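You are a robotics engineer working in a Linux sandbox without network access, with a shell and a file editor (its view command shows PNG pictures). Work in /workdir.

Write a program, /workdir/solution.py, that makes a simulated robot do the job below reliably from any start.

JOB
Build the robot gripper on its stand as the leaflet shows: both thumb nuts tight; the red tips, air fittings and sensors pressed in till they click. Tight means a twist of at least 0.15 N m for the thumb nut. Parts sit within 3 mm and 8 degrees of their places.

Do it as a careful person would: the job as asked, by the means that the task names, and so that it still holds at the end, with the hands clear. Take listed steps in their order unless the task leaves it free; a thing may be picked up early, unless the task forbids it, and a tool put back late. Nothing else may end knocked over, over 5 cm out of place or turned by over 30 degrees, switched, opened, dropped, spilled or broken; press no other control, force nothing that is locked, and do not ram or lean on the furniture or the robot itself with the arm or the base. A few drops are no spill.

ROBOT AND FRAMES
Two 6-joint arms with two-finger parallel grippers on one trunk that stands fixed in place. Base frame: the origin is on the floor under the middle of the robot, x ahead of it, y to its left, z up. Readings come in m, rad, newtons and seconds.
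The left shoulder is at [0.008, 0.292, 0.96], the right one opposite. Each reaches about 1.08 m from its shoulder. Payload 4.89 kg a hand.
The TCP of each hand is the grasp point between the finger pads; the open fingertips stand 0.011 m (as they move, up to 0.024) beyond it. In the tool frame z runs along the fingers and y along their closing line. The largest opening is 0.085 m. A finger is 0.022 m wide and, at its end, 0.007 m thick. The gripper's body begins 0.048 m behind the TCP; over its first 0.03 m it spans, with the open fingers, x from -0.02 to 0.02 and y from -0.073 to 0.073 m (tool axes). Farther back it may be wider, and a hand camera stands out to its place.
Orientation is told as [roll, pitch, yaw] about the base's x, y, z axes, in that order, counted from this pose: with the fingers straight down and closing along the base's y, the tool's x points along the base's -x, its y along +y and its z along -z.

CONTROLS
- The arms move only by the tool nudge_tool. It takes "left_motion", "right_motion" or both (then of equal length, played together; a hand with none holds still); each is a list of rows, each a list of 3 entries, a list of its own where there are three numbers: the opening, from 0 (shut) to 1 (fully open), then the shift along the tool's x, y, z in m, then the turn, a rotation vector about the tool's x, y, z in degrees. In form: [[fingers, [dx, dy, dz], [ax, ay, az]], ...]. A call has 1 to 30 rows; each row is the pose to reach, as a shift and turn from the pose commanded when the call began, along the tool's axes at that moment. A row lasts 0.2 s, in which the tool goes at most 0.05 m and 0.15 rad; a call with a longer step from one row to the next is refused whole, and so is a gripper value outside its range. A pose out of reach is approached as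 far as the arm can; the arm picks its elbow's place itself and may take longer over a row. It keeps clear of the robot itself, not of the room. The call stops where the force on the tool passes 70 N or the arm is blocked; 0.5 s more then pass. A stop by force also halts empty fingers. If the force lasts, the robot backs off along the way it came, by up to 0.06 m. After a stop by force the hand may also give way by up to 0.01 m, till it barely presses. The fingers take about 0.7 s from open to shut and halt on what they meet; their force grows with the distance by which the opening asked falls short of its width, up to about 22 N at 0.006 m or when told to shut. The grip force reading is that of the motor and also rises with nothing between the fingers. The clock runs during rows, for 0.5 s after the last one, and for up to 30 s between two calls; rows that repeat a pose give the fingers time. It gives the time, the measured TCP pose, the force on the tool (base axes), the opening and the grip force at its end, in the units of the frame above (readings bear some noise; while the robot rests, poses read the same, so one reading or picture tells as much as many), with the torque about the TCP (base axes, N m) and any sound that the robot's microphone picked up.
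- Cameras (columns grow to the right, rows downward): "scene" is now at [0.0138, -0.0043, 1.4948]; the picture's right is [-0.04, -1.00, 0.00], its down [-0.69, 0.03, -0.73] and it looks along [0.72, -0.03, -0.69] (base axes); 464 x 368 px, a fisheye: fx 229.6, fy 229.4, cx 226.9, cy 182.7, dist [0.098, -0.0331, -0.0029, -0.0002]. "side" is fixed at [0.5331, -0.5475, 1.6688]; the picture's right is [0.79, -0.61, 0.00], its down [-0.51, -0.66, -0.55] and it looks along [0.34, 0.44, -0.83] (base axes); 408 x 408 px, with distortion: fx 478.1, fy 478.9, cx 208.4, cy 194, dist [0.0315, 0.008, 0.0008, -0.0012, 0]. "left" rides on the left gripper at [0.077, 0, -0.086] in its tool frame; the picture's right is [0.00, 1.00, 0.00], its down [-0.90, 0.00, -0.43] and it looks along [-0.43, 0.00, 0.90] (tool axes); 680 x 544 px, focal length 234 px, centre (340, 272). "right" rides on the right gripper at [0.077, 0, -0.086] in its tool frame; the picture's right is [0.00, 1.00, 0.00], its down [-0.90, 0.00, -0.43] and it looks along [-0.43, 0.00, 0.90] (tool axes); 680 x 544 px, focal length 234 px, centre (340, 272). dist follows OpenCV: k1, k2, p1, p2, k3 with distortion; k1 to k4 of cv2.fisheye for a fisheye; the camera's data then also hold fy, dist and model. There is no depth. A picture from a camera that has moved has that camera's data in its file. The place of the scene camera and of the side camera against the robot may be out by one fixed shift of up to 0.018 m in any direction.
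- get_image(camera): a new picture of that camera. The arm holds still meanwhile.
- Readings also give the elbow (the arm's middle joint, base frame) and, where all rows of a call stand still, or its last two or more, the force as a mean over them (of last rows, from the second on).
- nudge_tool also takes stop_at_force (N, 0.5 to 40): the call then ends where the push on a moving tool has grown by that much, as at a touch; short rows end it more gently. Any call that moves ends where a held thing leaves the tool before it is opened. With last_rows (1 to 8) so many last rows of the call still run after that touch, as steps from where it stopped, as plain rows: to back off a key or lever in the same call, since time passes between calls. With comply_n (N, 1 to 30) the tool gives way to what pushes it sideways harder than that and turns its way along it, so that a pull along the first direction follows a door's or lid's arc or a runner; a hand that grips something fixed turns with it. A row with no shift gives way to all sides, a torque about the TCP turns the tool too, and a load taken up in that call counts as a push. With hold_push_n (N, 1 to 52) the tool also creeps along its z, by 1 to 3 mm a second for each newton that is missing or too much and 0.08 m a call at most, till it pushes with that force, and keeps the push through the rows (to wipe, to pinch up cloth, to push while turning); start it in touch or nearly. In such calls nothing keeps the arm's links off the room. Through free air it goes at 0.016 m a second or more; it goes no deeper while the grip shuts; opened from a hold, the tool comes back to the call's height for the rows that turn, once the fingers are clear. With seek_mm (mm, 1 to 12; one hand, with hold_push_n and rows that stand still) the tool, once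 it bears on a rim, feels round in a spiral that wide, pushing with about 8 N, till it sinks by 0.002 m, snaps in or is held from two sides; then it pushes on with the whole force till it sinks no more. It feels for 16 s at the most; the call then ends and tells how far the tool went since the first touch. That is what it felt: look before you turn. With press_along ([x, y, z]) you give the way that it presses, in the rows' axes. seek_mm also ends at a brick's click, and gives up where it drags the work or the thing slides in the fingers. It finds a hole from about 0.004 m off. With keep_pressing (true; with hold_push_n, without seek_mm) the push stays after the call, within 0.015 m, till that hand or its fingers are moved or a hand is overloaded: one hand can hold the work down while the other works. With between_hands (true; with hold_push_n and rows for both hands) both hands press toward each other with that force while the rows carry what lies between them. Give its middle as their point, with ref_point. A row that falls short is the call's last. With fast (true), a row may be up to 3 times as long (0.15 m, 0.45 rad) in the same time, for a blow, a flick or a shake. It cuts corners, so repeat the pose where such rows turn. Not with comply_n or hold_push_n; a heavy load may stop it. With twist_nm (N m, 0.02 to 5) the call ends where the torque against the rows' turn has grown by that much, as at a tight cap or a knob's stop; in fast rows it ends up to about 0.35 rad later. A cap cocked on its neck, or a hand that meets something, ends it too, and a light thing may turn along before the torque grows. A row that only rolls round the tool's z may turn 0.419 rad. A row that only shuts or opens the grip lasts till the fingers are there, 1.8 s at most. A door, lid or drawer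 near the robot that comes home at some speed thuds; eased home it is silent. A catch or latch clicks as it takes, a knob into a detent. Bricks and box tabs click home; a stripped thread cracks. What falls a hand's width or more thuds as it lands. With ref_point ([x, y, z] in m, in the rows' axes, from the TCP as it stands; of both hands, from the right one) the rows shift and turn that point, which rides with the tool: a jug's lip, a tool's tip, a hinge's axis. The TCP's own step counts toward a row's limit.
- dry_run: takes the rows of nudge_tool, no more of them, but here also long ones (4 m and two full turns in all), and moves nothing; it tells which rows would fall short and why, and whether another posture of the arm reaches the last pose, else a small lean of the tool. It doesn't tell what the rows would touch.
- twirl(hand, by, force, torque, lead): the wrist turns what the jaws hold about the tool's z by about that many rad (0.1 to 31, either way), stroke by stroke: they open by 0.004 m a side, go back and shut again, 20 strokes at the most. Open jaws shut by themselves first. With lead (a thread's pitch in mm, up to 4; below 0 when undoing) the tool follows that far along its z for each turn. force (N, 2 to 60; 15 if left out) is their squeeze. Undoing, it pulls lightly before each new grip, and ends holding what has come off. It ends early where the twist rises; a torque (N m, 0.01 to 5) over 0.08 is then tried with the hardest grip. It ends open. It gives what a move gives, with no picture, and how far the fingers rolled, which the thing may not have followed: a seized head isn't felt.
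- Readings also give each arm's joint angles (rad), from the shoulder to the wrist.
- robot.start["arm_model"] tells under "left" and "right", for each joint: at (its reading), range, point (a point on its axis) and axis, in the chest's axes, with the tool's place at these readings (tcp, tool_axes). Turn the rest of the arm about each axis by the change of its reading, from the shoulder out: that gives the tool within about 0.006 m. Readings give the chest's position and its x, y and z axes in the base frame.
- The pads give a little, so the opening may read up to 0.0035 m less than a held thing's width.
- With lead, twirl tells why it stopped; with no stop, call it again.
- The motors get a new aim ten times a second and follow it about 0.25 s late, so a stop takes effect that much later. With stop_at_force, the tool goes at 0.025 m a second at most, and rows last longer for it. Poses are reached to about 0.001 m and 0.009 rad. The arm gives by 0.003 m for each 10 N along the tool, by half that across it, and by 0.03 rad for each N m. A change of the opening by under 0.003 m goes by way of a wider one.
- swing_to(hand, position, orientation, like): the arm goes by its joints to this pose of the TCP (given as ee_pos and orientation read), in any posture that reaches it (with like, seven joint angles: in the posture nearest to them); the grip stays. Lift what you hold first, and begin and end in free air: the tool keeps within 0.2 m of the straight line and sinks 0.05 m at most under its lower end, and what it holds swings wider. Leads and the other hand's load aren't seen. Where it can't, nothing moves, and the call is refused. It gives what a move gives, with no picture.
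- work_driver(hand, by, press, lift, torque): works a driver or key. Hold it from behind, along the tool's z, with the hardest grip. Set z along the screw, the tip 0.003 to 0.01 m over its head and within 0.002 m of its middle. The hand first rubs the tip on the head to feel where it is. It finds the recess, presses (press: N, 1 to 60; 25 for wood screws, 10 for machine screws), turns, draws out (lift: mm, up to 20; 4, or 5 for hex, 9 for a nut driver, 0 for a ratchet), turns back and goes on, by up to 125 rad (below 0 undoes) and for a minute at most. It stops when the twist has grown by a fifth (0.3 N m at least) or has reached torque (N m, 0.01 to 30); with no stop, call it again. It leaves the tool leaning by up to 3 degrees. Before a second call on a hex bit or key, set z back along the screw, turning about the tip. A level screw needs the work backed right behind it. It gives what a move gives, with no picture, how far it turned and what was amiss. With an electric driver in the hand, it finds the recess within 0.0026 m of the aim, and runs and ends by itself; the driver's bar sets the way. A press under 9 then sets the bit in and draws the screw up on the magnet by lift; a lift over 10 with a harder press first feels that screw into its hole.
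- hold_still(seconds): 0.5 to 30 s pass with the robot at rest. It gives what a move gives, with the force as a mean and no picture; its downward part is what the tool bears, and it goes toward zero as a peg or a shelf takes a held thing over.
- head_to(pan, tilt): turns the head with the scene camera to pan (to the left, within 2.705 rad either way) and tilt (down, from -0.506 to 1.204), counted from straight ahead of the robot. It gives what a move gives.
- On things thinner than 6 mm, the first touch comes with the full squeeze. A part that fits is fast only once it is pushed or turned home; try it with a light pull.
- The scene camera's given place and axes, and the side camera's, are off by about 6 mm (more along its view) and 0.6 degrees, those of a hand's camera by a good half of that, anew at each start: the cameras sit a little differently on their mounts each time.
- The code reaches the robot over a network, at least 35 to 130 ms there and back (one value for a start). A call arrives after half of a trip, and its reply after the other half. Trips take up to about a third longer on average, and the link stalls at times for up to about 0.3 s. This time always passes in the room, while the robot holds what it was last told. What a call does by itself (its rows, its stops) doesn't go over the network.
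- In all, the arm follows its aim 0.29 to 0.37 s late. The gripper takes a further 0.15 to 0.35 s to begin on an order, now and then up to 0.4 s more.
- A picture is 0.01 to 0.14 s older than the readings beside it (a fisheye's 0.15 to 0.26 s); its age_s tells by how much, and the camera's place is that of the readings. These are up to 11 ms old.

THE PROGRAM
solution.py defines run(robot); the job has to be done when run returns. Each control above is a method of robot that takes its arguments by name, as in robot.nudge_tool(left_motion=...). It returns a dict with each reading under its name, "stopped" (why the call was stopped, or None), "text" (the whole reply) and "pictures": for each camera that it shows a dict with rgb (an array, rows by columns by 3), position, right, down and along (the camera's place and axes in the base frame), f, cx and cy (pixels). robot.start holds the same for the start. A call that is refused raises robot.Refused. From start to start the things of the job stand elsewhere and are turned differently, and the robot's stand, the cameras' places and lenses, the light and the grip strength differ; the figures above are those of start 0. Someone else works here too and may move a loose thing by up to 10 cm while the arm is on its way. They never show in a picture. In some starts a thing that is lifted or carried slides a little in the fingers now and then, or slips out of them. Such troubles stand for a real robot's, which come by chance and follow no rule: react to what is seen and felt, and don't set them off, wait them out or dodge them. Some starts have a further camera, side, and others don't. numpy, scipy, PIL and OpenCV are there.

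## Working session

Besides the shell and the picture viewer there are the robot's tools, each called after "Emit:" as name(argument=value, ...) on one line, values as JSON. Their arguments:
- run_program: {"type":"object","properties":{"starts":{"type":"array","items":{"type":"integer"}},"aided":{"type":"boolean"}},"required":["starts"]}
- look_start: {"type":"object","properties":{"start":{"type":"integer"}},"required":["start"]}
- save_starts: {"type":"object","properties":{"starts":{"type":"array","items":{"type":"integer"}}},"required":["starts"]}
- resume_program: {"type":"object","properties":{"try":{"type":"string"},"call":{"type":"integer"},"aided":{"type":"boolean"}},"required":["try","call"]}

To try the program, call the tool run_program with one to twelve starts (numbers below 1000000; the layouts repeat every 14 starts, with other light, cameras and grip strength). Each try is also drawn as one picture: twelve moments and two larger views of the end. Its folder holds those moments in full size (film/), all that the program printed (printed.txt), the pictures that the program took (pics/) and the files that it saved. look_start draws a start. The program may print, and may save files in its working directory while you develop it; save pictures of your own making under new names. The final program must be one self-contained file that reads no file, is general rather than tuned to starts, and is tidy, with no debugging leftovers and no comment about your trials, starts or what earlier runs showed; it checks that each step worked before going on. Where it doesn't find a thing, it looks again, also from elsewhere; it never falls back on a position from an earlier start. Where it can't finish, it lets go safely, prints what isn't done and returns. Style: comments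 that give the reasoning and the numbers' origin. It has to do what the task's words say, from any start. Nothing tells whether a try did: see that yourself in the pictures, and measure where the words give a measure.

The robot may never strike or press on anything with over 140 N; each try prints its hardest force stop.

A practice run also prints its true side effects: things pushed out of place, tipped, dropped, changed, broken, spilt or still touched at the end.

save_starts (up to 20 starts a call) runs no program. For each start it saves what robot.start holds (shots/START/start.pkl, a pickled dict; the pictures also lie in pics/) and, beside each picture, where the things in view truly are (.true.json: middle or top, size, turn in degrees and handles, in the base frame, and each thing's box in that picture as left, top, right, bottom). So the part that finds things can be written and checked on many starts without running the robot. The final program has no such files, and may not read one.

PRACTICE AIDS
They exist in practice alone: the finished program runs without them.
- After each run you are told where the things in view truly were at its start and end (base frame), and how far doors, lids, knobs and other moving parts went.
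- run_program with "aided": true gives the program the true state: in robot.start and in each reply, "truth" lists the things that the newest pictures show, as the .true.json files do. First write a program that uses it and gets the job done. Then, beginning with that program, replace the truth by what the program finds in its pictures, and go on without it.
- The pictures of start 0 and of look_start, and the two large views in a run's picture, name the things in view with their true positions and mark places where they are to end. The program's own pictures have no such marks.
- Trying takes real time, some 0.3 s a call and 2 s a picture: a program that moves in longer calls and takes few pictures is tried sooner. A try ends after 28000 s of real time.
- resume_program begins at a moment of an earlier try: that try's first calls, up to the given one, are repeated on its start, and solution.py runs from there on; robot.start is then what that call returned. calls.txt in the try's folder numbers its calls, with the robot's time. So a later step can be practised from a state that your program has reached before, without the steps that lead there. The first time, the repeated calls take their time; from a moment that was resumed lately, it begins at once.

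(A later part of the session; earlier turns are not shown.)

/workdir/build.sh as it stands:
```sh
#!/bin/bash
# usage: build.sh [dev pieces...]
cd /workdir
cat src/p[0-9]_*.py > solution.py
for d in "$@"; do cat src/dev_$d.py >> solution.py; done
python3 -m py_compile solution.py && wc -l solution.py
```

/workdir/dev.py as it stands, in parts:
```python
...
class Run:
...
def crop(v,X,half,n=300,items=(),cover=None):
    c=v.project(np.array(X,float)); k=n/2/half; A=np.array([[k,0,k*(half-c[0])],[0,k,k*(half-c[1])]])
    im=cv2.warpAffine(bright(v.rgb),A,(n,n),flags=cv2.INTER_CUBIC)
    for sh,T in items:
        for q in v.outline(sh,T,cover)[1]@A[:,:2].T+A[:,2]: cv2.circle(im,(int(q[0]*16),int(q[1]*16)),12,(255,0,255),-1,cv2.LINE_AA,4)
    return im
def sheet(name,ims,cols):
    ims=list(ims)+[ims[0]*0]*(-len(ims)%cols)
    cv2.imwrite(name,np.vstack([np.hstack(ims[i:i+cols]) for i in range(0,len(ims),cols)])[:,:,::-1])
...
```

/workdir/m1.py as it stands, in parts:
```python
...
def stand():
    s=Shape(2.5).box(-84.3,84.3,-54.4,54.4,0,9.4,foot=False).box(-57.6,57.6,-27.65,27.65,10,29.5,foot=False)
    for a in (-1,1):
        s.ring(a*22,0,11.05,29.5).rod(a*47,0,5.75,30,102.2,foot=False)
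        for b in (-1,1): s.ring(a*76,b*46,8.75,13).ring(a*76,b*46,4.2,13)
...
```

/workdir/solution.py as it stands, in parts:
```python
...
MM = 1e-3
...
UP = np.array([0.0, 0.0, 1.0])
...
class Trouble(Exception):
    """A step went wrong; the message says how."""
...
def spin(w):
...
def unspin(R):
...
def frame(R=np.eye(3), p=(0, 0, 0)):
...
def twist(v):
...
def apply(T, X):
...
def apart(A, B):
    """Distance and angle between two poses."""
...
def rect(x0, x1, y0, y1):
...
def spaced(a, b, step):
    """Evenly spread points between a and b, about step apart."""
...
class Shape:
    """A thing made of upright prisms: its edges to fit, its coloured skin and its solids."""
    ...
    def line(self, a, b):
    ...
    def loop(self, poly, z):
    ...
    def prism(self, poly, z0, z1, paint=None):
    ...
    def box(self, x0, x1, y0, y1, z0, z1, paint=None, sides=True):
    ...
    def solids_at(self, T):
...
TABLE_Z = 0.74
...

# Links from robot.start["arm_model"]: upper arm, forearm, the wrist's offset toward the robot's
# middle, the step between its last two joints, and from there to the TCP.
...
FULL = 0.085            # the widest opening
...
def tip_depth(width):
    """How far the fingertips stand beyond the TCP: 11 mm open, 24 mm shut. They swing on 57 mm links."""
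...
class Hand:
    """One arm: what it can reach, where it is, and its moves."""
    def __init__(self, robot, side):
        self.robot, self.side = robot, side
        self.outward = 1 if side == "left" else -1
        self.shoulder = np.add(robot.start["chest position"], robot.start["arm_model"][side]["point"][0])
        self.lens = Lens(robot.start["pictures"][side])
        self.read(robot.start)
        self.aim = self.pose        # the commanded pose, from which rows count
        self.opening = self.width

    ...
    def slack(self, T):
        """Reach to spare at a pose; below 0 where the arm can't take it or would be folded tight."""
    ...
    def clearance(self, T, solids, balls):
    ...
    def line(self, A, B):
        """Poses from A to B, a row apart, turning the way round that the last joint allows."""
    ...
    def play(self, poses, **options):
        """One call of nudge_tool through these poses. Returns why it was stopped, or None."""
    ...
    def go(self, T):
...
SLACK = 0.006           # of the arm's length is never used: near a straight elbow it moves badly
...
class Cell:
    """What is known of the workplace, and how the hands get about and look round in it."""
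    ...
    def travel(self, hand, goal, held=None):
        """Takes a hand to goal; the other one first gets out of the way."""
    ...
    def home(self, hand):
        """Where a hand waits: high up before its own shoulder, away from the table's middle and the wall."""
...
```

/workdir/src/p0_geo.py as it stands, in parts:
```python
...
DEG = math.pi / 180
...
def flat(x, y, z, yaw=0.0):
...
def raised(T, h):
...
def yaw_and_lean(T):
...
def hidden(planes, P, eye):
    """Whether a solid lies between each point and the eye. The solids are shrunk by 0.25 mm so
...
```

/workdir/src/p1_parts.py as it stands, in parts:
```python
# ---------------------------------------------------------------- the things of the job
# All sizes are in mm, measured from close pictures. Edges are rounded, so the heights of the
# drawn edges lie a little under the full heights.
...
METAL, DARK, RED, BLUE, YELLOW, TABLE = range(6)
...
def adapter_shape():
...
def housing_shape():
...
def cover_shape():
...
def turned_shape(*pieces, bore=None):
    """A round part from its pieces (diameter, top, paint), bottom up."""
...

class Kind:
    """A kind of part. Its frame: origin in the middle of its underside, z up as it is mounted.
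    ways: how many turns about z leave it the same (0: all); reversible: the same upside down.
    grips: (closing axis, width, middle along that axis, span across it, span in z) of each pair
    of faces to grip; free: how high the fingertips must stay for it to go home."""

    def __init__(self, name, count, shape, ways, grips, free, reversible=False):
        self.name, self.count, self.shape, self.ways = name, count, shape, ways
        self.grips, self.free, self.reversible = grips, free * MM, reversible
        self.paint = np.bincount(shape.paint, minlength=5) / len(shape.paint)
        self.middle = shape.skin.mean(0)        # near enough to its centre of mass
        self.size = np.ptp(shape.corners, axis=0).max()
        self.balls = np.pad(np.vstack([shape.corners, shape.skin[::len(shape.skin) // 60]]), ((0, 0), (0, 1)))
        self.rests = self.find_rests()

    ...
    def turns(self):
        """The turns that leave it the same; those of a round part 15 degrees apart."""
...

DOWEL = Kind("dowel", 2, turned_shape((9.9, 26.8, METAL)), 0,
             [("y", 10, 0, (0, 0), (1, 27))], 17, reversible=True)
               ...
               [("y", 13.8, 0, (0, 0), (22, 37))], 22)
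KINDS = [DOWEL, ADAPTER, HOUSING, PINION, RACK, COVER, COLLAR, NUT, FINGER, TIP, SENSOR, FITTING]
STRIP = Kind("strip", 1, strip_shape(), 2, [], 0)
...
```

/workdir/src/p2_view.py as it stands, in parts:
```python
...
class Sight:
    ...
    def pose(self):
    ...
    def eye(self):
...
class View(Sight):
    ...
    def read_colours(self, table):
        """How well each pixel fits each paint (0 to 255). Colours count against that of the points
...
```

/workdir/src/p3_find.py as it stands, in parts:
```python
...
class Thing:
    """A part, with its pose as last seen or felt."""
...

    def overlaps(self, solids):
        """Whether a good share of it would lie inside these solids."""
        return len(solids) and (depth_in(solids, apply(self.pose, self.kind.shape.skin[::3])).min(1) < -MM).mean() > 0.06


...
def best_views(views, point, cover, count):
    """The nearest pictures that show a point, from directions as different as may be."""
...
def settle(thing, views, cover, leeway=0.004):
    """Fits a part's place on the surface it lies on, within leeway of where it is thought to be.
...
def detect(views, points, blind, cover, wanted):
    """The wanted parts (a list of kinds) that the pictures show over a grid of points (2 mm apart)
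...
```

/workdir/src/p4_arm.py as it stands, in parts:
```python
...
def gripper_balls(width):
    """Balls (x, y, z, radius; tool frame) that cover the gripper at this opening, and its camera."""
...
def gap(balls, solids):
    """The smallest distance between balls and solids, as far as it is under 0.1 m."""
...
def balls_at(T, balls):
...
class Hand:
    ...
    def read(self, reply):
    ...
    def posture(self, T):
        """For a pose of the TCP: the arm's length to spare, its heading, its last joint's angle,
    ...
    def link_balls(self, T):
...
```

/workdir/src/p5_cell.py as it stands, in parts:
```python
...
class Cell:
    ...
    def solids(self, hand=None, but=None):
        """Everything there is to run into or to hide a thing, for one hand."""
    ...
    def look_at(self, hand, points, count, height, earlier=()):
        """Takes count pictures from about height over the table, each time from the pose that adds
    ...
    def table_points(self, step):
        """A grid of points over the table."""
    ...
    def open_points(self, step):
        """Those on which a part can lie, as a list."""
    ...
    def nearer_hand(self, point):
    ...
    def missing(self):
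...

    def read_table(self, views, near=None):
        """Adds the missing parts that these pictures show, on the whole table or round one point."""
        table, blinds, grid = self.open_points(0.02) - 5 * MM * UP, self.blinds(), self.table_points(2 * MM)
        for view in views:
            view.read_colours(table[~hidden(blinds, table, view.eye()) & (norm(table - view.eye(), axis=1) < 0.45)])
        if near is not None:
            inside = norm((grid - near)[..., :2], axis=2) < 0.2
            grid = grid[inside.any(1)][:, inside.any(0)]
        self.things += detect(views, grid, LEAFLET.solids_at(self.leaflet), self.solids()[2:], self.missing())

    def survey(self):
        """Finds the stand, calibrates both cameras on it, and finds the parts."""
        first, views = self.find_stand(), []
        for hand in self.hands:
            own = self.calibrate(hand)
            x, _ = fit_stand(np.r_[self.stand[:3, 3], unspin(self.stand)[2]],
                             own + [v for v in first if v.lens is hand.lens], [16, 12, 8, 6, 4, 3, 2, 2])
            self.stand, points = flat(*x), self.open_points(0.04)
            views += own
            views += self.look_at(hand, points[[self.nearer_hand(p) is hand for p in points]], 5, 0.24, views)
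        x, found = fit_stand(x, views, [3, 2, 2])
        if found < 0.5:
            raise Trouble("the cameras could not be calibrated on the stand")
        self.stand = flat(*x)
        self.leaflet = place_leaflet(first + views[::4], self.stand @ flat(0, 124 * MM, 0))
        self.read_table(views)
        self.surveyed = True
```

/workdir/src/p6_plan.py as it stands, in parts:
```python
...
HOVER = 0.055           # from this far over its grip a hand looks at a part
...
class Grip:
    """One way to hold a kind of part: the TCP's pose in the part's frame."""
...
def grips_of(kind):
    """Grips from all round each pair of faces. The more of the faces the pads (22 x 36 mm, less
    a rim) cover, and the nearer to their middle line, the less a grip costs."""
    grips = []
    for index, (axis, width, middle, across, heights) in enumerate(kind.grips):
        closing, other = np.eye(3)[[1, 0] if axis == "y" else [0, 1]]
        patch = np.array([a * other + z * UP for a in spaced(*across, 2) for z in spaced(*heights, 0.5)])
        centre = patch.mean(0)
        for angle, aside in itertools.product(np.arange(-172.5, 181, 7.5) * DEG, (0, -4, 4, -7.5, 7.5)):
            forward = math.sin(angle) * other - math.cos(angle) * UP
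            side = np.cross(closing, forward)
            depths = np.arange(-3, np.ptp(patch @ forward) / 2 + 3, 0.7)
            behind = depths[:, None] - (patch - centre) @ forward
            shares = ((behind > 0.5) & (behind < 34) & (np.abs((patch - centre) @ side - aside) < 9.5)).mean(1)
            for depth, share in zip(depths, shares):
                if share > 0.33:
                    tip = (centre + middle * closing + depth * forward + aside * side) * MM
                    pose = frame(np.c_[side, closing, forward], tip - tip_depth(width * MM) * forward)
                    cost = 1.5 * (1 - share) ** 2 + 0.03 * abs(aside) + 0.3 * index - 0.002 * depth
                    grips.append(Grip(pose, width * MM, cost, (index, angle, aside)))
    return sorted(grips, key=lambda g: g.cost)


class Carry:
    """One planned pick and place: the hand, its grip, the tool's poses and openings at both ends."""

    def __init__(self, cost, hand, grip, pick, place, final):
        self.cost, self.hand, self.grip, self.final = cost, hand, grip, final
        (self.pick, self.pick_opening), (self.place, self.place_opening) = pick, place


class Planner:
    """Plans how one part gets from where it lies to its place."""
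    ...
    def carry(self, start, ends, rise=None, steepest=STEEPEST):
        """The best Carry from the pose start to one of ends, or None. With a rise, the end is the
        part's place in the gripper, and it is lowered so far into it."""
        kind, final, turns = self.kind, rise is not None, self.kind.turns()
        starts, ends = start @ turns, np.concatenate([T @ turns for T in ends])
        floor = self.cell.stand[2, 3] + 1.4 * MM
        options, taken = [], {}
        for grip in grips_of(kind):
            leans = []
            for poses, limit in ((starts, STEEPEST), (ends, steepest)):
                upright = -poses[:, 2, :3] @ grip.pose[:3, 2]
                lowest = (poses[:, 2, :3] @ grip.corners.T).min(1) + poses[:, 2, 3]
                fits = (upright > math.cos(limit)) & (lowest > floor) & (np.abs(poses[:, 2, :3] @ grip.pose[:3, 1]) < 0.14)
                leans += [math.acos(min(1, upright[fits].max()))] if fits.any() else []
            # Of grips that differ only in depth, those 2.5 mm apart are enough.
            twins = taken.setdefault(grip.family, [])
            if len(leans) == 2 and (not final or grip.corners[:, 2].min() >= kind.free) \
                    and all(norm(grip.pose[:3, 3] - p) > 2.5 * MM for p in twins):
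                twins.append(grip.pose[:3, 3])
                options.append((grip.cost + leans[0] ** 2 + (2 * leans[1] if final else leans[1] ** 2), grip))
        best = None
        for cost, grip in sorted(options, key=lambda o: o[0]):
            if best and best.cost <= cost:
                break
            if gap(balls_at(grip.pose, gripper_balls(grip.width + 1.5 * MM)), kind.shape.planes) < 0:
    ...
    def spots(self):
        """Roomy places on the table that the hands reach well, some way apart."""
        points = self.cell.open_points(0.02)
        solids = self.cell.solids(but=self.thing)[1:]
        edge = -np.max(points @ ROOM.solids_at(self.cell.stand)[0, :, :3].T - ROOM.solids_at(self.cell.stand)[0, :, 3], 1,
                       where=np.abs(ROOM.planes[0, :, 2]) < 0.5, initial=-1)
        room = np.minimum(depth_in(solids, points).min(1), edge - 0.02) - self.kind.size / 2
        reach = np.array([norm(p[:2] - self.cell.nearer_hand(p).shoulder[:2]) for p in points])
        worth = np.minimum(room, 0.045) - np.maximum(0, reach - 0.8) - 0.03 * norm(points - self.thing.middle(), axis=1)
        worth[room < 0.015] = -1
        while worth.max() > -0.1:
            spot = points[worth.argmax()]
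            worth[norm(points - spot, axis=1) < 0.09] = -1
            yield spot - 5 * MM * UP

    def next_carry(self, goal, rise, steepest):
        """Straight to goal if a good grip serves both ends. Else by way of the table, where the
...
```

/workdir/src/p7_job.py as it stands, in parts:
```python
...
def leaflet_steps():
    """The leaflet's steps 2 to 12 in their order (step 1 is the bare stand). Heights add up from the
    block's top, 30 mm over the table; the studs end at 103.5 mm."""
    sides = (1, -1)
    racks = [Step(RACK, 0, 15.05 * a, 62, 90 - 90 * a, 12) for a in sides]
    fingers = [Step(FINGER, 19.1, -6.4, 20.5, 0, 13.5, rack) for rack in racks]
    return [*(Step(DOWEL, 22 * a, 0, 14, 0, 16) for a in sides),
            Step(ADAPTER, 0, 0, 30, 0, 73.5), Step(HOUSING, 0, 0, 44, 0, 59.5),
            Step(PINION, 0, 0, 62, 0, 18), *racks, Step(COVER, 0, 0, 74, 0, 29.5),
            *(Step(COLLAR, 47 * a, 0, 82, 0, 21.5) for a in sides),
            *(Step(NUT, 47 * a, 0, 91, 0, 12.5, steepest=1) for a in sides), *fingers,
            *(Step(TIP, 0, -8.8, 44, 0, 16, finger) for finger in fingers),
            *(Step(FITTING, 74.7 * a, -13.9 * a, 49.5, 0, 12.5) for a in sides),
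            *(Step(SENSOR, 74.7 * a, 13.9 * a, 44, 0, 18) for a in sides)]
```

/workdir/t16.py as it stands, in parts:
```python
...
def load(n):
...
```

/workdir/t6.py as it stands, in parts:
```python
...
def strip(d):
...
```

View /workdir/v/a.png

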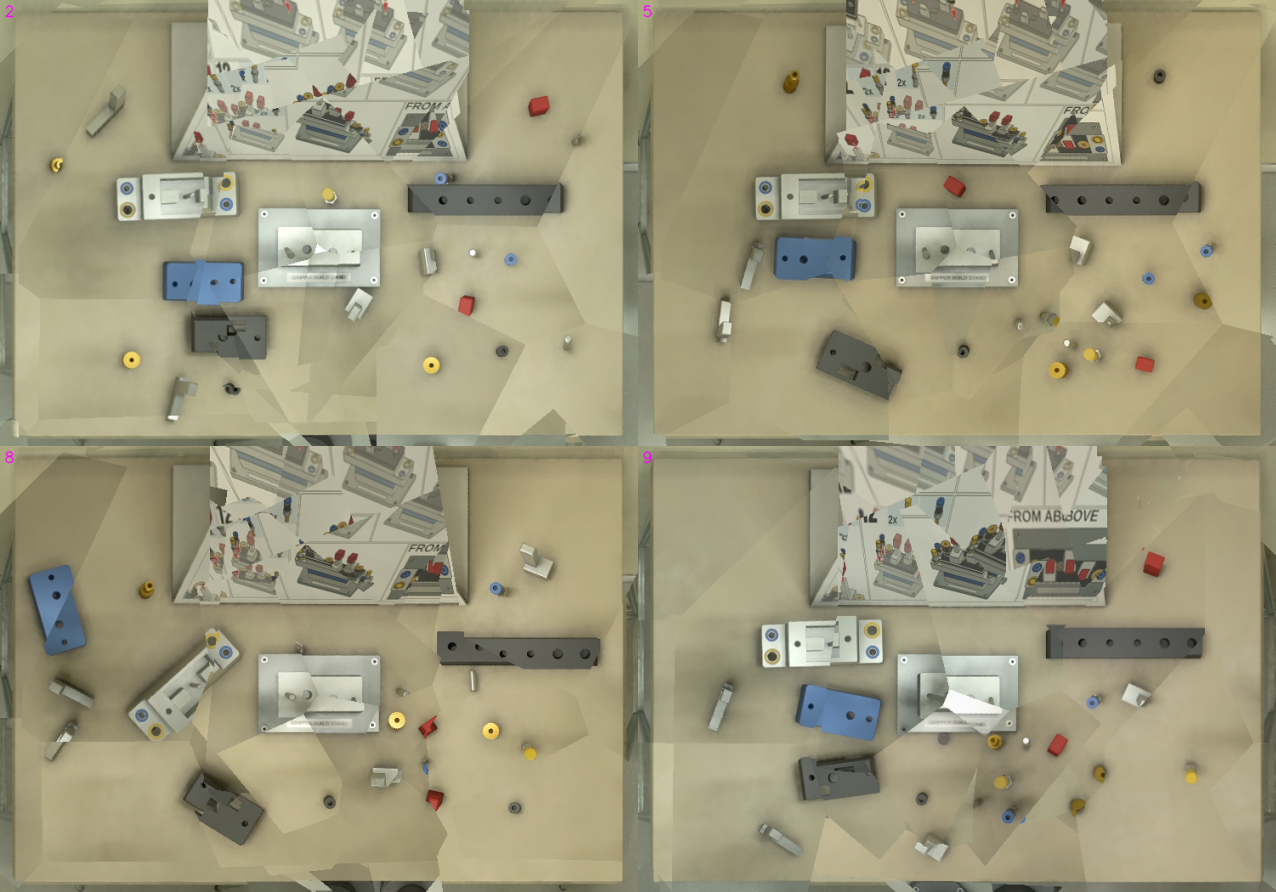

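```bash
cd /workdir && python3 - <<'E'
s=open('src/p6_plan.py').read()
s=s.replace('''    a rim) cover, and the nearer to their middle line, the less a grip costs."""''','''    a rim) cover, and the nearer to their middle line, the less a grip costs: a patch 12 mm across
    keeps a part from swivelling, one under 3.5 mm is not used."""''')
s=s.replace('''            shares = ((behind > 0.5) & (behind < 34) & (np.abs((patch - centre) @ side - aside) < 9.5)).mean(1)
            for depth, share in zip(depths, shares):
                if share > 0.33:
''','''            shares = ((behind > 0.3) & (behind < 34) & (np.abs((patch - centre) @ side - aside) < 10)).mean(1)
            for depth, share in zip(depths, shares):
                held = max(share * np.ptp(heights), math.sqrt(share * np.ptp(heights) * np.ptp(across)))
                if held > 3.5:
''')
s=s.replace("cost = 1.5 * (1 - share) ** 2 + 0.03 * abs(aside) + 0.3 * index - 0.002 * depth","cost = (1.5 * max(0, 1 - held / min(12, np.ptp(heights))) ** 2 + 0.3 * (1 - share) ** 2\n                            + 0.03 * abs(aside) + 0.3 * index - 0.002 * depth)")
s=s.replace("depths = np.arange(-3, np.ptp","depths = np.arange(-9, np.ptp")
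open('src/p6_plan.py','w').write(s)
E
cat > t17.py <<'E'
from t16 import *
for n,kind,i in ((9,TIP,0),(5,TIP,0),(2,SENSOR,1),(8,DOWEL,0)):
    c=load(n); th=[t for t in c.things if t.kind is kind][i]; P=Planner(c,th); t=time.time()
    k=P.carry(th.pose,[flat(*next(P.spots()),a*DEG) for a in range(0,360,30 if kind.ways else 360)])
    print(n,k and (k.hand.side,k.cost,k.grip.family,k.grip.corners[:,2].min(),yaw_and_lean(k.pick)[1]/DEG,yaw_and_lean(k.place)[1]/DEG),time.time()-t)
    if not k:
        for fam in {g.family for g in grips_of(kind) if g.family[2]==0 and 25<abs(g.family[1]/DEG)<61}:
            g=next((g for g in grips_of(kind) if g.family==fam and g.corners[:,2].min()>.0014),None)
            if g is None: continue
            for T in (th.pose@g.pose, th.pose@g.pose@flat(0,0,0,np.pi)):
              for h in c.hands:
                if h.posture(T)[0]>-.01: print(h.side,fam[0],round(fam[1]/DEG),np.round([h.posture(T)[0],h.posture(raised(T,.055))[0],h.posture(T)[2],gap(h.link_balls(T),P.solids[h]),gap(balls_at(T,gripper_balls(g.width+.005)),P.solids[h][1:])],3))
E
python3 t17.py | sed 's/np.float64//g' | head -40
```

```text
9 None 2.6193606853485107
right 0 -52 [-0.003  0.003 -2.747 -0.002 -0.003]
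right 0 -52 [-0.003  0.003  0.394 -0.002 -0.023]
right 0 -45 [-0.007 -0.003 -2.704  0.027 -0.003]
right 0 -45 [-0.007 -0.003  0.438  0.027 -0.009]
right 0 -60 [-0.005  0.004 -2.804 -0.026 -0.003]
right 0 -60 [-0.005  0.004  0.338 -0.026 -0.022]
5 ('left', (0.24783063886461992), (0, (-0.2617993877991494), 0), (0.0072041017644386834), array([12.577, -8.174]), array([-12.99,   7.5 ])) 1.0982344150543213
2 ('left', (0.11517926558317082), (0, (0.2617993877991494), 0), (0.022561880588403475), array([14.489, -3.882]), array([14.489, -3.882])) 0.7254798412322998
8 ('right', (2.008381898205877), (0, (-2.0943951023931953), 0), (0.0031237205583711704), array([29.926,  2.105]), array([57.956, 15.529])) 0.7200706005096436
```

```bash
cd /workdir && python3 - <<'E'
s=open('src/p1_parts.py').read()
a=s.index('class Kind:'); b=s.index('    def __init__(self, name, count')
s=s[:a]+'''def faces(width, z0, z1, breadth=0, angle=90, middle=(0, 0), cost=0.0):
    """A pair of faces to grip, width apart along the direction angle; round ones have no breadth."""
    return [(width, (z0, z1), breadth, angle * DEG, middle, cost)]


def block(x, y, dx, dy, z0, z1):
    """The grips on a block. Those across its corners serve only to fetch it from the edge of reach."""
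    across = math.atan2(dy, dx) / DEG
    return (faces(dy, z0, z1, dx - 2, 90, (x, y)) + faces(dx, z0, z1, dy - 2, 0, (x, y), 0.3)
            + [faces(math.hypot(dx, dy) - 1, z0, z1, 0, a, (x, y), 4.0)[0] for a in (across, -across)])


class Kind:
    """A kind of part. Its frame: origin in the middle of its underside, z up as it is mounted.
    ways: how many turns about z leave it the same (0: all); reversible: the same upside down;
    free: how high over its underside the fingertips must stay for it to go home."""

'''+s[b:]
s=s.replace("def __init__(self, name, count, shape, ways, grips, free, reversible=False):","def __init__(self, name, count, shape, ways, faces, free, reversible=False):").replace("self.grips, self.free, self.reversible = grips, free * MM, reversible","self.faces, self.free, self.reversible = faces, free * MM, reversible")
a=s.index('DOWEL = Kind'); b=s.index('KINDS = [')
s=s[:a]+'''DOWEL = Kind("dowel", 2, turned_shape((9.9, 26.8, METAL)), 0, faces(10, 1, 27), 17, reversible=True)
ADAPTER = Kind("adapter plate", 1, adapter_shape(), 2, faces(56, 1, 13, 16), 2, reversible=True)
HOUSING = Kind("housing", 1, housing_shape(), 2, faces(56, 6, 29, 16), 6)
PINION = Kind("pinion", 1, turned_shape((18.6, 10.2, YELLOW), (11, 19.7, YELLOW), bore=5.9), 0,
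              faces(12, 11, 20) + faces(17.5, 1, 10, cost=0.3), 13)
RACK = Kind("rack", 2, Shape().box(-31.7, 31.7, -5.8, 6.5, 0, 11, METAL).box(11, 27.3, -5.8, 6.5, 11, 32.6, METAL), 1,
            block(19.1, 0.3, 16.3, 13, 12, 33), 14)
COVER = Kind("cover plate", 1, cover_shape(), 2, faces(56, 1, 7, 16), 1.2)
COLLAR = Kind("collar", 2, turned_shape((15.8, 8.4, DARK), bore=6.6), 0, faces(16, 1, 8), 1.5, reversible=True)
NUT = Kind("thumb nut", 2, turned_shape((16, 4.6, YELLOW), (21.4, 17.1, YELLOW), bore=5.8), 0, faces(21.2, 6, 17), 6.5)
FINGER = Kind("finger", 2, Shape().box(-12, 12, -17, 16.7, 0, 17.5, METAL).box(-4.9, 4.9, -17, -0.8, 17.5, 58.6, METAL), 1,
              block(0, -8.8, 10, 16.4, 24, 52), 24)
TIP = Kind("red tip", 2, Shape().box(-8.2, 8.2, -11.2, 11.2, 0, 20.3, RED).loop(rect(-5.2, 5.2, -8.4, 8.4), 0), 2,
           block(0, 0, 17, 23, 3, 20), 3)
SENSOR = Kind("sensor", 2, turned_shape((11.3, 18, METAL), (16, 22, METAL), (12.4, 35.3, METAL), (13.2, 46.3, YELLOW)), 0,
              faces(14, 27, 47), 27)
FITTING = Kind("air fitting", 2, turned_shape((7.1, 12.5, YELLOW), (13.2, 21.7, METAL), (13, 32.8, DARK),
                                              (13.8, 36.9, BLUE), bore=4.9), 0, faces(13.8, 22, 37), 22)
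'''+s[b:]
open('src/p1_parts.py','w').write(s)
s=open('src/p6_plan.py').read()
a=s.index('    grips = []\n'); b=s.index('class Carry')
s=s[:a]+'''    grips = []
    for index, (width, heights, breadth, direction, middle, extra) in enumerate(kind.faces):
        closing, other = spin([0, 0, direction]).T[:2]
        patch = np.array([a * other + z * UP for a in spaced(-breadth / 2, breadth / 2, 2) for z in spaced(*heights, 0.5)])
        centre, height = patch.mean(0), np.ptp(heights)
        for angle, aside in itertools.product(np.r_[-172.5:181:7.5, -3, 3] * DEG, (0, -4, 4, -7.5, 7.5)):
            forward = math.sin(angle) * other - math.cos(angle) * UP
            side = np.cross(closing, forward)
            depths = np.arange(-9, np.ptp(patch @ forward) / 2 + 3, 0.7)
            behind = depths[:, None] - (patch - centre) @ forward
            shares = ((behind > 0.3) & (behind < 34) & (np.abs((patch - centre) @ side - aside) < 10)).mean(1)
            for depth, share in zip(depths, shares):
                held = max(share * height, math.sqrt(share * height * breadth))
                if held > 3.5:
                    tip = (centre + [*middle, 0] + depth * forward + aside * side) * MM
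                    pose = frame(np.c_[side, closing, forward], tip - tip_depth(width * MM) * forward)
                    cost = 1.5 * max(0, 1 - held / min(12, height)) ** 2 + 0.3 * (1 - share) ** 2 + 0.03 * abs(aside)
                    grips.append(Grip(pose, width * MM, cost + extra - 0.002 * depth, (index, angle, aside)))
    return sorted(grips, key=lambda g: g.cost)


'''+s[b:]
s=s.replace("(not final or grip.corners[:, 2].min() >= kind.free)","(not final or (grip.corners[:, 2].min() >= kind.free and grip.cost < 3))")
open('src/p6_plan.py','w').write(s)
s=open('src/p7_job.py').read()
s=s.replace("steepest=1)","steepest=4)")
open('src/p7_job.py','w').write(s)
E
cat > src/p8_act.py <<'E'
# ---------------------------------------------------------------- handling parts

def rows_down(T, height, step):
    """Poses from height over T down to T, about step apart."""
    return [raised(T, h) for h in np.linspace(height, 0, max(1, math.ceil(abs(height) / step)) + 1)[1:]]


def finger_solids(hand):
    """The two fingers, which hide a part of what they hold."""
    half, tip = hand.width / MM / 2 + 0.3, tip_depth(hand.width) / MM
    fingers = Shape()
    for a in (-1, 1):
        fingers.prism(rect(-11.5, 11.5, *sorted((a * half, a * (half + 15)))), tip - 60, tip)
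    return fingers.solids_at(hand.pose)


class Worker:
    def __init__(self, cell):
        self.cell = cell

    def set_opening(self, hand, opening):
        hand.opening = opening
        hand.play([hand.aim])

    def hover(self, hand, tool, opening):
        """A pose over tool from which the camera sees past the open fingers."""
        solids = self.cell.solids(hand)
        for wide, height in itertools.product((FULL, opening + 0.025, opening), (HOVER, HOVER + 0.025, HOVER + 0.05)):
            T, wide = raised(tool, height), min(wide, FULL)
            if hand.slack(T) > SLACK / 2 and hand.clearance(T, solids, gripper_balls(wide)) > 8 * MM:
                return T, wide
        return raised(tool, HOVER), opening

    def pick(self, thing, carry):
        hand, grip = carry.hand, carry.grip
        thing.pose = planned = carry.pick @ inv(grip.pose)
        above, hand.opening = self.hover(hand, carry.pick, carry.pick_opening)
        self.cell.travel(hand, above)
        view = hand.view()
        settle(thing, [view], self.cell.solids(but=thing)[2:])
        note("hover", view.n, "match", thing.match, "moved", (thing.middle() - apply(planned, thing.kind.middle)) / MM, apart(thing.pose, planned)[1] / DEG)
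        LOG.setdefault('hover', []).append((view.n, thing.kind.name, planned, thing.pose))
        if thing.match < 0.42:
            raise Trouble(f"the {thing.kind.name} is not where it was")
        tool = thing.pose @ grip.pose
        hand.opening = carry.pick_opening
        height = hand.aim[2, 3] - tool[2, 3]
        stopped = hand.play([raised(tool, height)] * 2 + rows_down(tool, height, 5 * MM), stop_at_force=6)
        note("down", stopped, err(tool, hand.pose))
        if stopped:
            raise Trouble(f"the fingers met something on the way to the {thing.kind.name}")
        self.set_opening(hand, max(0, grip.width - 10 * MM))
        note("shut", hand.width / MM, err(tool, hand.pose), hand.force, hand.reply[hand.side + "_grip_force"])
        if not -4 * MM < hand.width - grip.width < 2 * MM:
            raise Trouble(f"the fingers didn't get the {thing.kind.name}")
        # The pads centre the part and square it; only along them does it stay where it stood.
        off = inv(hand.pose) @ thing.pose @ grip.pose
        held = twist([off[0, 3], 0, off[2, 3], 0, unspin(off)[1], 0]) @ inv(grip.pose)
        hand.go(raised(hand.aim, HOVER))
        thing.pose = hand.pose @ held
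        return held

    def check_hold(self, hand, thing, held):
        view = hand.view()
        pivot = flat(*apply(held, thing.kind.middle))

        def pose_of(x):
            return hand.pose @ pivot @ twist([x[0], x[3], x[1], 0, x[2], 0]) @ inv(pivot) @ held

        LOG.setdefault('held', []).append((view.n, thing.kind.name, held))
        return held

    def deliver(self, thing, carry, held, step):
        hand = carry.hand
        tool = carry.place @ inv(carry.grip.pose) @ inv(held)
        rise = step.rise if carry.final else 0
        self.cell.travel(hand, raised(tool, rise + 12 * MM), thing)
        held = self.check_hold(hand, thing, held)
        goal = tool @ held
        def where(): return err(goal, hand.pose @ held, True)
        note("above", where(), hand.force, hand.width / MM)
        hand.play([raised(tool, rise + 3 * MM)] * 2)
        note("near", where())
        stopped = hand.play(rows_down(raised(tool, rise - 4 * MM), 7 * MM, 1 * MM), stop_at_force=4)
        note("enter", stopped, where(), hand.force, hand.reply['text'][-200:] if stopped else '')
        down = (hand.aim[:3, :3].T @ -UP).tolist()
        if carry.final:
            if stopped and step.kind is not NUT:
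                hand.play([hand.aim] * 3, hold_push_n=8, seek_mm=3, press_along=down)
                note("seek", hand.reply['stopped'], where(), hand.force, extras(hand.reply))
            else:
                hand.play([hand.aim] * 3, hold_push_n=8, press_along=down)
                note("push", hand.reply['stopped'], where(), hand.force, extras(hand.reply))
            for _ in range(3):
                z = hand.pose[2, 3]
                hand.play([hand.aim] * 8, hold_push_n=20 if step.kind in (TIP, SENSOR, FITTING) else 8, press_along=down)
                note("push", hand.reply['stopped'], where(), hand.force, extras(hand.reply))
                if z - hand.pose[2, 3] < 1.5 * MM:
                    break
            if step.kind is NUT:
                for _ in range(5):
                    hand.read(self.cell.robot.twirl(hand=hand.side, by=31, torque=0.3, lead=1))
                    hand.aim = hand.pose
                    note("twirl", hand.reply['stopped'], where(), hand.width / MM, hand.reply[hand.side + '_wrist_torque'], extras(hand.reply))
                    if hand.reply['stopped']:
                        break
        thing.pose = hand.pose @ held
        hand.aim = hand.pose
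        self.set_opening(hand, carry.place_opening)
        thing.pose, thing.mounted = goal, carry.final
        hand.go(raised(hand.aim, 0.04))
        above, hand.opening = self.hover(hand, tool, carry.place_opening)
        hand.play(hand.line(hand.aim, above) + [above] * 2)
        view = hand.view()
        LOG.setdefault('after', []).append((view.n, thing.kind.name, goal, carry.final))

    def mount(self, step):
        cell = self.cell
        goal = (step.onto.thing.pose if step.onto else cell.stand) @ step.place
        thing = min([t for t in cell.things if t.kind is step.kind and not t.mounted], key=lambda t: norm(t.middle() - goal[:3, 3]))
        while not thing.mounted:
            carry = Planner(cell, thing).next_carry(goal, step.rise + 12 * MM, step.steepest)
            note("==", thing.kind.name, carry.hand.side, carry.final, carry.cost, carry.grip.family, carry.grip.corners[:, 2].min() / MM)
            self.deliver(thing, carry, self.pick(thing, carry), step)
        thing.pose = goal
        step.thing = thing
E
cat > src/dev_log.py <<'E'
import pickle, time, traceback, base64, zlib
np.set_printoptions(suppress=True, precision=2, linewidth=170)
LOG = {'views': [], 'calls': 0, 'states': {}}
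_view = Hand.view
def _logged_view(self):
    v = _view(self)
    LOG['views'].append(dict(side=self.side, tool=self.pose.copy(), fix=self.lens.fix.copy(), f=self.lens.f, width=self.width, t=self.reply['t']))
    v.n = len(LOG['views']) - 1
    return v
Hand.view = _logged_view
def dump():
    pickle.dump(LOG, open('log.pkl', 'wb'))
def note(*a):
    print(f"[{LOG['calls']}]", *[round(float(x), 2) if isinstance(x, (float, np.floating)) else tuple(round(float(y), 2) for y in x) if isinstance(x, tuple) else x for x in a], flush=True)
def err(A, B, world=True):
    return np.r_[(B[:3, 3] - A[:3, 3]) / MM, unspin(B[:3, :3] @ A[:3, :3].T) / DEG].round(1)
def extras(reply):
    known = ('left_', 'right_', 't:', 'chest', 'head')
    return ' | '.join(l for l in reply['text'].split('\n') if l.strip() and not l.strip().startswith(known))[:400]
class Counted:
    def __init__(s, r): s.r, s.start, s.Refused = r, r.start, r.Refused
    def __getattr__(s, k):
        f = getattr(s.r, k)
        def g(**kw):
            LOG['calls'] += 1
            return f(**kw)
        return g
ALLK = {k.name: k for k in KINDS + [STRIP]}
def snapshot(cell, steps, i):
    LOG['stand'] = cell.stand; LOG['leaflet'] = cell.leaflet
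    for h in cell.hands: LOG['fix_' + h.side] = h.lens.fix
    LOG['states'][i] = dict(calls=LOG['calls'], stand=cell.stand.tolist(), leaflet=cell.leaflet.tolist(),
        things=[(t.kind.name, t.pose.tolist(), t.mounted) for t in cell.things],
        steps=[cell.things.index(s.thing) if s.thing in cell.things else None for s in steps],
        hands=[dict(fix=h.lens.fix.tolist(), f=h.lens.f, aim=h.aim.tolist(), opening=float(h.opening), shoulder=h.shoulder.tolist(), table=None if h.lens.table is None else h.lens.table.tolist()) for h in cell.hands])
    dump()
def restore(robot, S):
    start = dict(robot.start)
    start['arm_model'] = {s: {'point': [np.subtract(h['shoulder'], start['chest position'])]} for s, h in zip(('right', 'left'), S['hands'])}
    start['pictures'] = {s: dict(f=h['f'], cx=340, cy=272, rgb=np.zeros((544, 680, 3))) for s, h in zip(('right', 'left'), S['hands'])}
    robot.start = start
    cell = Cell(robot); steps = leaflet_steps(); LOG['calls'] = S['calls']
    cell.stand, cell.leaflet, cell.surveyed = np.array(S['stand']), np.array(S['leaflet']), True
    for k, p, m in S['things']:
        cell.things.append(Thing(ALLK[k], np.array(p))); cell.things[-1].mounted = m
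    for s, j in zip(steps, S['steps']): s.thing = None if j is None else cell.things[j]
    for h, d in zip(cell.hands, S['hands']):
        h.lens.fix, h.aim, h.opening = np.array(d['fix']), np.array(d['aim']), d['opening']
        h.lens.table = None if d['table'] is None else np.array(d['table'], np.float32)
    return cell, steps
STATE, FIRST, LAST = None, 0, 20
E
cat > src/dev_exp.py <<'E'
def run(robot):
    robot = Counted(robot)
    try:
        if STATE: cell, steps = restore(robot, STATE)
        else:
            cell, steps = Cell(robot), leaflet_steps()
            cell.survey()
            note('missing', [k.name for k in cell.missing()], 'cpu', time.process_time())
        worker = Worker(cell)
        for i in range(FIRST, LAST):
            snapshot(cell, steps, i)
            note('#### step', i, 't', cell.hands[0].reply['t'], 'cpu', time.process_time())
            worker.mount(steps[i])
        snapshot(cell, steps, LAST)
    except Exception:
        traceback.print_exc()
    dump()
E
cat > res.py <<'E'
# usage: res.py rundir first [last]: appends the resume state to solution.py, prints the call number
import pickle,sys,glob
d=sorted(glob.glob('/workdir/runs/'+sys.argv[1]))[-1]; i=int(sys.argv[2]); S=pickle.load(open(d+'/log.pkl','rb'))['states'][i]
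open('/workdir/solution.py','a').write(f"\nSTATE, FIRST, LAST = {S!r}, {i}, {sys.argv[3] if len(sys.argv)>3 else 20}\n"); print(d,'call',S['calls'])
E
(timeout 550 python3 t16.py 9 8 > /tmp/a.txt 2>&1 &  timeout 550 python3 t16.py 0 > /tmp/b.txt 2>&1; wait; cat /tmp/a.txt /tmp/b.txt | cut -c1-700); ./build.sh log exp; echo "LAST=4" >> solution.py
```

```text
9 65 dowe:l0.8/0,-3,0,z18(9s) dowe:l0.5/0,0,0,z17(4s) adap:l0.4/0,3,0,z2 hous:l1.1/0,-15,0,z6 pini:l0.6/0,-3,0,z13 rack:l0.9/1,7,4,z17 rack:l0.2/0,0,-4,z17 cove:l0.4/0,0,0,z2 coll:l1.0/0,-3,8,z2 coll:l0.2/0,0,0,z2 thum:l0.6/0,-3,0,z7 thum:l0.0/0,0,0,z7 fing:l0.6/0,-7,0,z25(4s) fing:r-0.0/0,0,0,z22>l0.7/1,-7,0,z30(11s) red :l0.6/1,-7,0,z3(4s) red :r3.8/0,-52,-4,z10>l0.6/0,-15,0,z3(7s) air :r0.9/0,-15,8,z23 air :l0.1/0,0,0,z25 sens:l1.1/0,15,8,z30(6s) sens:l1.2/0,-15,8,z30(4s)
8 58 dowe:l0.5/0,0,0,z17(6s) dowe:r2.0/0,120,0,z3>l0.5/0,0,0,z17(10s) adap:l0.3/0,-172,0,z8 hous:l0.0/0,0,0,z6 pini:l1.1/0,-7,0,z13 rack:l0.2/0,0,-4,z17 rack:l0.2/0,0,-4,z17 cove:l0.1/0,0,0,z2 coll:l0.2/0,0,0,z2 coll:l0.2/0,0,0,z2 thum:l0.2/0,0,4,z7 thum:l0.1/0,0,0,z7 fing:l0.0/0,0,0,z25 fing:r1.1/0,38,0,z28>l0.0/0,0,0,z25(6s) red :l0.0/0,0,0,z3 red :l0.0/0,0,0,z3 air :l0.1/0,0,0,z25 air :r0.3/0,-22,0,z17>l0.1/0,0,0,z25 sens:l0.5/0,3,8,z28(14s) sens:l0.4/0,-3,8,z30(9s)
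0 91 dowe:r0.5/0,0,0,z17(4s) dowe:r0.5/0,0,0,z17(3s) adap:l0.7/0,-15,0,z2 hous:l0.6/0,-15,0,z6 pini:r0.4/0,0,0,z13 rack:l1.2/0,38,0,z11>r1.7/0,22,0,z17(19s) rack:l0.3/0,3,0,z23 cove:r0.0/0,0,0,z2 coll:r0.2/0,0,0,z2 coll:l0.4/0,-3,0,z2 thum:r0.0/0,0,0,z7 thum:r0.2/0,-3,0,z7 fing:r0.3/0,-22,0,z19>l1.0/0,-22,0,z25(15s) fing:r0.8/1,30,0,z20>r0.2/0,-3,0,z24(16s) red :r0.0/0,0,0,z3 red :r0.3/0,-7,0,z3 air :r0.1/0,0,0,z25 air :r0.7/0,-30,0,z21>r0.9/0,-7,-8,z22(7s) sens:r0.3/0,0,-8,z27(5s) sens:r0.7/0,0,8,z27(9s)
1457 solution.py
```

```bash
cd /workdir && python3 - <<'E'
s=open('src/p6_plan.py').read()
s=s.replace("np.concatenate([T @ turns for T in ends])","np.concatenate([T @ turns[turns[:, 2, 2] > 0] for T in ends])")
open('src/p6_plan.py','w').write(s)
E
./build.sh log exp
```

```text
1457 solution.py
```

Emit:
run_program(starts=[7])

```text
start 7: the program ran to its end; ended at 156 s after 61 calls; force stops 0; side effects: none; picture: runs/011_start7/film.png
truly, at the start (base frame, m): adapter plate middle [0.801, 0.272, 0.747], turned -120.0 degrees; gripper housing middle [0.919, 0.258, 0.758], turned -132.0 degrees; pinion middle [0.661, 0.377, 0.75], turned -15.0 degrees; cover plate middle [0.687, 0.304, 0.756], turned -136.0 degrees; short dowel middle [0.519, -0.013, 0.754], turned 54.0 degrees; toothed rack middle [0.747, 0.41, 0.757], turned 41.0 degrees; spacer collar middle [0.468, 0.088, 0.744], turned -16.0 degrees; gripper finger middle [0.578, -0.193, 0.77], turned -59.0 degrees; short dowel middle [0.589, -0.267, 0.754], turned -48.0 degrees; toothed rack middle [1.014, 0.235, 0.757], turned -161.0 degrees; spacer collar middle [0.814, 0.14, 0.744], turned -177.0 degrees; gripper finger middle [0.593, 0.259, 0.77], turned 23.0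 degrees; thumb nut middle [0.539, 0.087, 0.749], turned -116.0 degrees; finger tip middle [0.457, -0.13, 0.751], turned 103.0 degrees; air fitting middle [0.623, 0.047, 0.759], turned -120.0 degrees; jaw sensor middle [0.486, -0.053, 0.764], turned -126.0 degrees
truly, at the end (base frame, m): adapter plate middle [0.801, 0.272, 0.747], turned -120.0 degrees; gripper housing middle [0.919, 0.258, 0.758], turned -132.0 degrees; pinion middle [0.661, 0.377, 0.75], turned -15.0 degrees; cover plate middle [0.687, 0.304, 0.756], turned -136.0 degrees; short dowel middle [0.535, 0.006, 0.745], turned 110.0 degrees; toothed rack middle [0.747, 0.41, 0.757], turned 41.0 degrees; spacer collar middle [0.468, 0.088, 0.744], turned -16.0 degrees; gripper finger middle [0.578, -0.193, 0.77], turned -59.0 degrees; short dowel middle [0.589, -0.267, 0.754], turned -48.0 degrees; toothed rack middle [1.014, 0.235, 0.757], turned -161.0 degrees; spacer collar middle [0.814, 0.14, 0.744], turned -177.0 degrees; gripper finger middle [0.593, 0.259, 0.77], turned 23.0 degrees; thumb nut middle [0.539, 0.087, 0.749], turned -116.0 degrees; finger tip middle [0.457, -0.13, 0.751], turned 103.0 degrees; air fitting middle [0.623, 0.047, 0.759], turned -120.0 degrees; jaw sensor middle [0.486, -0.053, 0.764], turned -126.0 degrees
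[54] missing [] cpu 55.66
[54] #### step 0 t 62.0 cpu 55.67
[54] == dowel right True 0.5 (0.0, 0.0, 0.0) 17.4
[57] hover 24 match 0.75 moved [ 0.85 -0.09  0.  ] 0.0
[58] down None [ 0.1  0.6 -0.5 -0.1  0.1 -0.1]
[59] shut 10.0 [ 0.1  0.5 -0.6 -0.1  0.1 -0.1] [1.1 0.5 0.6] 27.9
Traceback (most recent call last):
  File "solution.py", line 1453, in run
    worker.mount(steps[i])
    ~~~~~~~~~~~~^^^^^^^^^^
  File "solution.py", line 1387, in mount
    self.deliver(thing, carry, self.pick(thing, carry), step)
    ~~~~~~~~~~~~^^^^^^^^^^^^^^^^^^^^^^^^^^^^^^^^^^^^^^^^^^^^^
  File "solution.py", line 1340, in deliver
    self.cell.travel(hand, raised(tool, rise + 12 * MM), thing)
    ~~~~~~~~~~~~~~~~^^^^^^^^^^^^^^^^^^^^^^^^^^^^^^^^^^^^^^^^^^^
  File "solution.py", line 938, in travel
    self.move(hand, goal, held)
    ~~~~~~~~~^^^^^^^^^^^^^^^^^^
  File "solution.py", line 944, in move
    hand.follow(self.route(hand, goal, self.solids(hand, held), balls))
    ~~~~~~~~~~~^^^^^^^^^^^^^^^^^^^^^^^^^^^^^^^^^^^^^^^^^^^^^^^^^^^^^^^^
  File "solution.py", line 858, in follow
    raise Trouble(f"{self.side} arm {stopped}")
<run_path>.Trouble: right arm stopped in row 10 (right hand): the held thing left the tool; the commanded pose is now the measured one
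```

```bash
cd /workdir && tail -12 runs/011_start7/calls.txt | cut -c1-250; cat > t18.py <<'E'
from dev import *
r=Run(sys.argv[1]); K={k.name:k for k in KINDS}; ims=[]
for n,k,pl,T in r.log['hover']:
    v=r[n]; ims+=[crop(v,T[:3,3],60,400),crop(v,T[:3,3]+[0,0,.014],30,400,[(K[k].shape,T)]),crop(v,T[:3,3]+[0,0,.014],30,400,[(K[k].shape,pl)])]
sheet('v/a.png',ims,3)
E
python3 t18.py 011_start7
```

```text
50 101.9 s nudge_tool
51 106.2 s nudge_tool
52 106.2 s get_image
53 111.0 s nudge_tool
54 111.0 s get_image
55 143.7 s nudge_tool
56 146.8 s nudge_tool
57 147.0 s get_image
58 150.3 s nudge_tool
59 151.8 s nudge_tool
60 152.8 s nudge_tool
61 155.6 s nudge_tool
```

View /workdir/v/a.png

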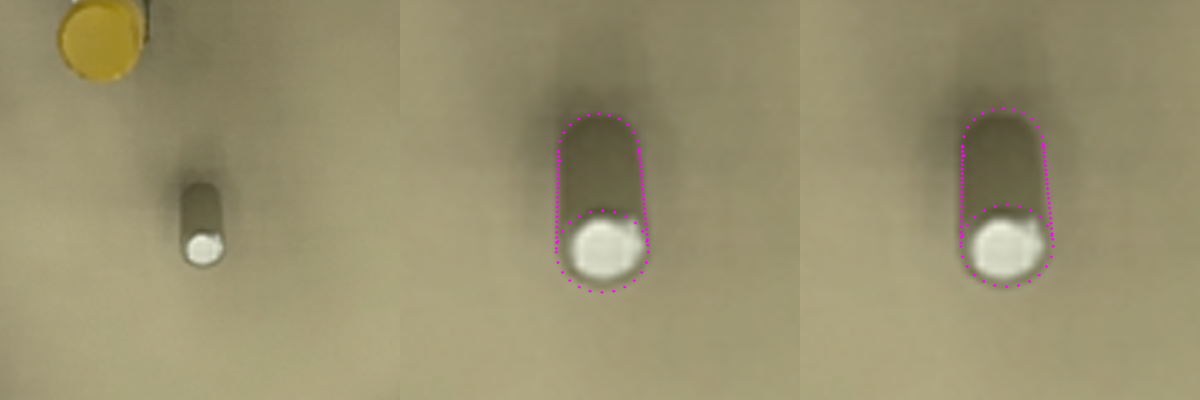

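```bash
cd /workdir && python3 - <<'E'
s=open('src/p5_cell.py').read()
a=s.index('    def read_table'); b=s.index('    def survey')
s=s[:a]+'''    def read_table(self, views, near=None):
        """Adds the missing parts that these pictures show, on the whole table or round one point.
        Known ones are first looked for in their places, and count as missing if they have gone."""
        table, blinds, grid = self.open_points(0.02) - 5 * MM * UP, self.blinds(), self.table_points(2 * MM)
        for view in views:
            view.read_colours(table[~hidden(blinds, table, view.eye()) & (norm(table - view.eye(), axis=1) < 0.45)])
        if near is not None:
            inside = norm((grid - near)[..., :2], axis=2) < 0.2
            grid = grid[inside.any(1)][:, inside.any(0)]
        for thing in [t for t in self.things if not t.mounted and (near is None or norm((t.middle() - near)[:2]) < 0.13)]:
            cover = self.solids(but=thing)[2:]
            showing = best_views(views, thing.middle() * [1, 1, 0] + TABLE_Z * UP, cover, 4)
            if len(showing) > 1 and not thing.confirm(showing, cover):
                self.things.remove(thing)
        self.things += detect(views, grid, LEAFLET.solids_at(self.leaflet), self.solids()[2:], self.missing())

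    def search(self, kind, near=None):
        """Looks for a missing part: round a point, then over each half of the table, then from lower."""
        self.surveyed = False
        points, views = self.open_points(0.03), []
        if near is not None:
            around = points[norm((points - near)[:, :2], axis=1) < 0.14]
            if len(around):
                views = self.look_at(self.nearer_hand(near), around, 4, 0.2)
                self.read_table(views, near)
        for height in (0.24, 0.19):
            if kind in self.missing():
                for hand in sorted(self.hands, key=lambda h: -apart(h.aim, self.home(h))[0]):
                    views += self.look_at(hand, points[[self.nearer_hand(p) is hand for p in points]], 7, height, views)
                self.read_table(views)
        self.surveyed = True
        if kind in self.missing():
            raise Trouble(f"a {kind.name} was not found")

'''+s[b:]
open('src/p5_cell.py','w').write(s)

s=open('src/p3_find.py').read()
s=s.replace('''    def overlaps(self, solids):''','''    def confirm(self, views, cover):
        """Whether the pictures show it about where it is thought to be. Its pose stays unless they
        put it 1.5 mm or more aside: a single picture misjudges rounded edges by up to 1 mm."""
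        seen = settle(Thing(self.kind, self.pose), views, cover)
        moves = norm(apply(seen.pose, self.kind.shape.corners) - apply(self.pose, self.kind.shape.corners), axis=1)
        self.match = seen.match
        self.dbg = (seen.match, (seen.middle() - self.middle()) / MM, apart(seen.pose, self.pose)[1] / DEG)
        if seen.match > 0.45 and moves.max() > 1.5 * MM:
            self.pose = seen.pose
        return seen.match > 0.45

    def overlaps(self, solids):''')
open('src/p3_find.py','w').write(s)

s=open('src/p8_act.py').read()
a=s.index('        settle(thing, [view]'); b=s.index('            raise Trouble(f"the {thing.kind.name} is not where')
s=s[:a]+'''        there = thing.confirm([view], self.cell.solids(but=thing)[2:])
        note("hover", view.n, *thing.dbg)
        LOG.setdefault('hover', []).append((view.n, thing.kind.name, planned, thing.pose))
        if not there:
'''+s[b:]
a=s.index('    def mount(')
s=s[:a]+'''    def mount(self, step):
        cell = self.cell
        goal = (step.onto.thing.pose if step.onto else cell.stand) @ step.place
        for _ in range(6):
            if not any(t.kind is step.kind and not t.mounted for t in cell.things):
                cell.search(step.kind)
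            thing = min([t for t in cell.things if t.kind is step.kind and not t.mounted], key=lambda t: norm(t.middle() - goal[:3, 3]))
            carry = Planner(cell, thing).next_carry(goal, step.rise + 12 * MM, step.steepest)
            note("==", thing.kind.name, carry.hand.side, carry.final, carry.cost, carry.grip.family, carry.grip.corners[:, 2].min() / MM)
            try:
                self.deliver(thing, carry, self.pick(thing, carry), step)
            except Trouble as trouble:
                note("TROUBLE", trouble)
                hand = carry.hand
                near = hand.pose[:3, 3]
                self.set_opening(hand, carry.pick_opening)
                cell.things.remove(thing)
                cell.search(step.kind, near)
                note("found", [(t.kind.name, t.middle() / MM, t.pose[2, :3]) for t in cell.things[-1:]])
            if thing.mounted:
                thing.pose = goal
                step.thing = thing
                return
        raise Trouble(f"the {step.kind.name} could not be mounted")
'''
open('src/p8_act.py','w').write(s)
E
./build.sh log exp
```

```text
1506 solution.py
```

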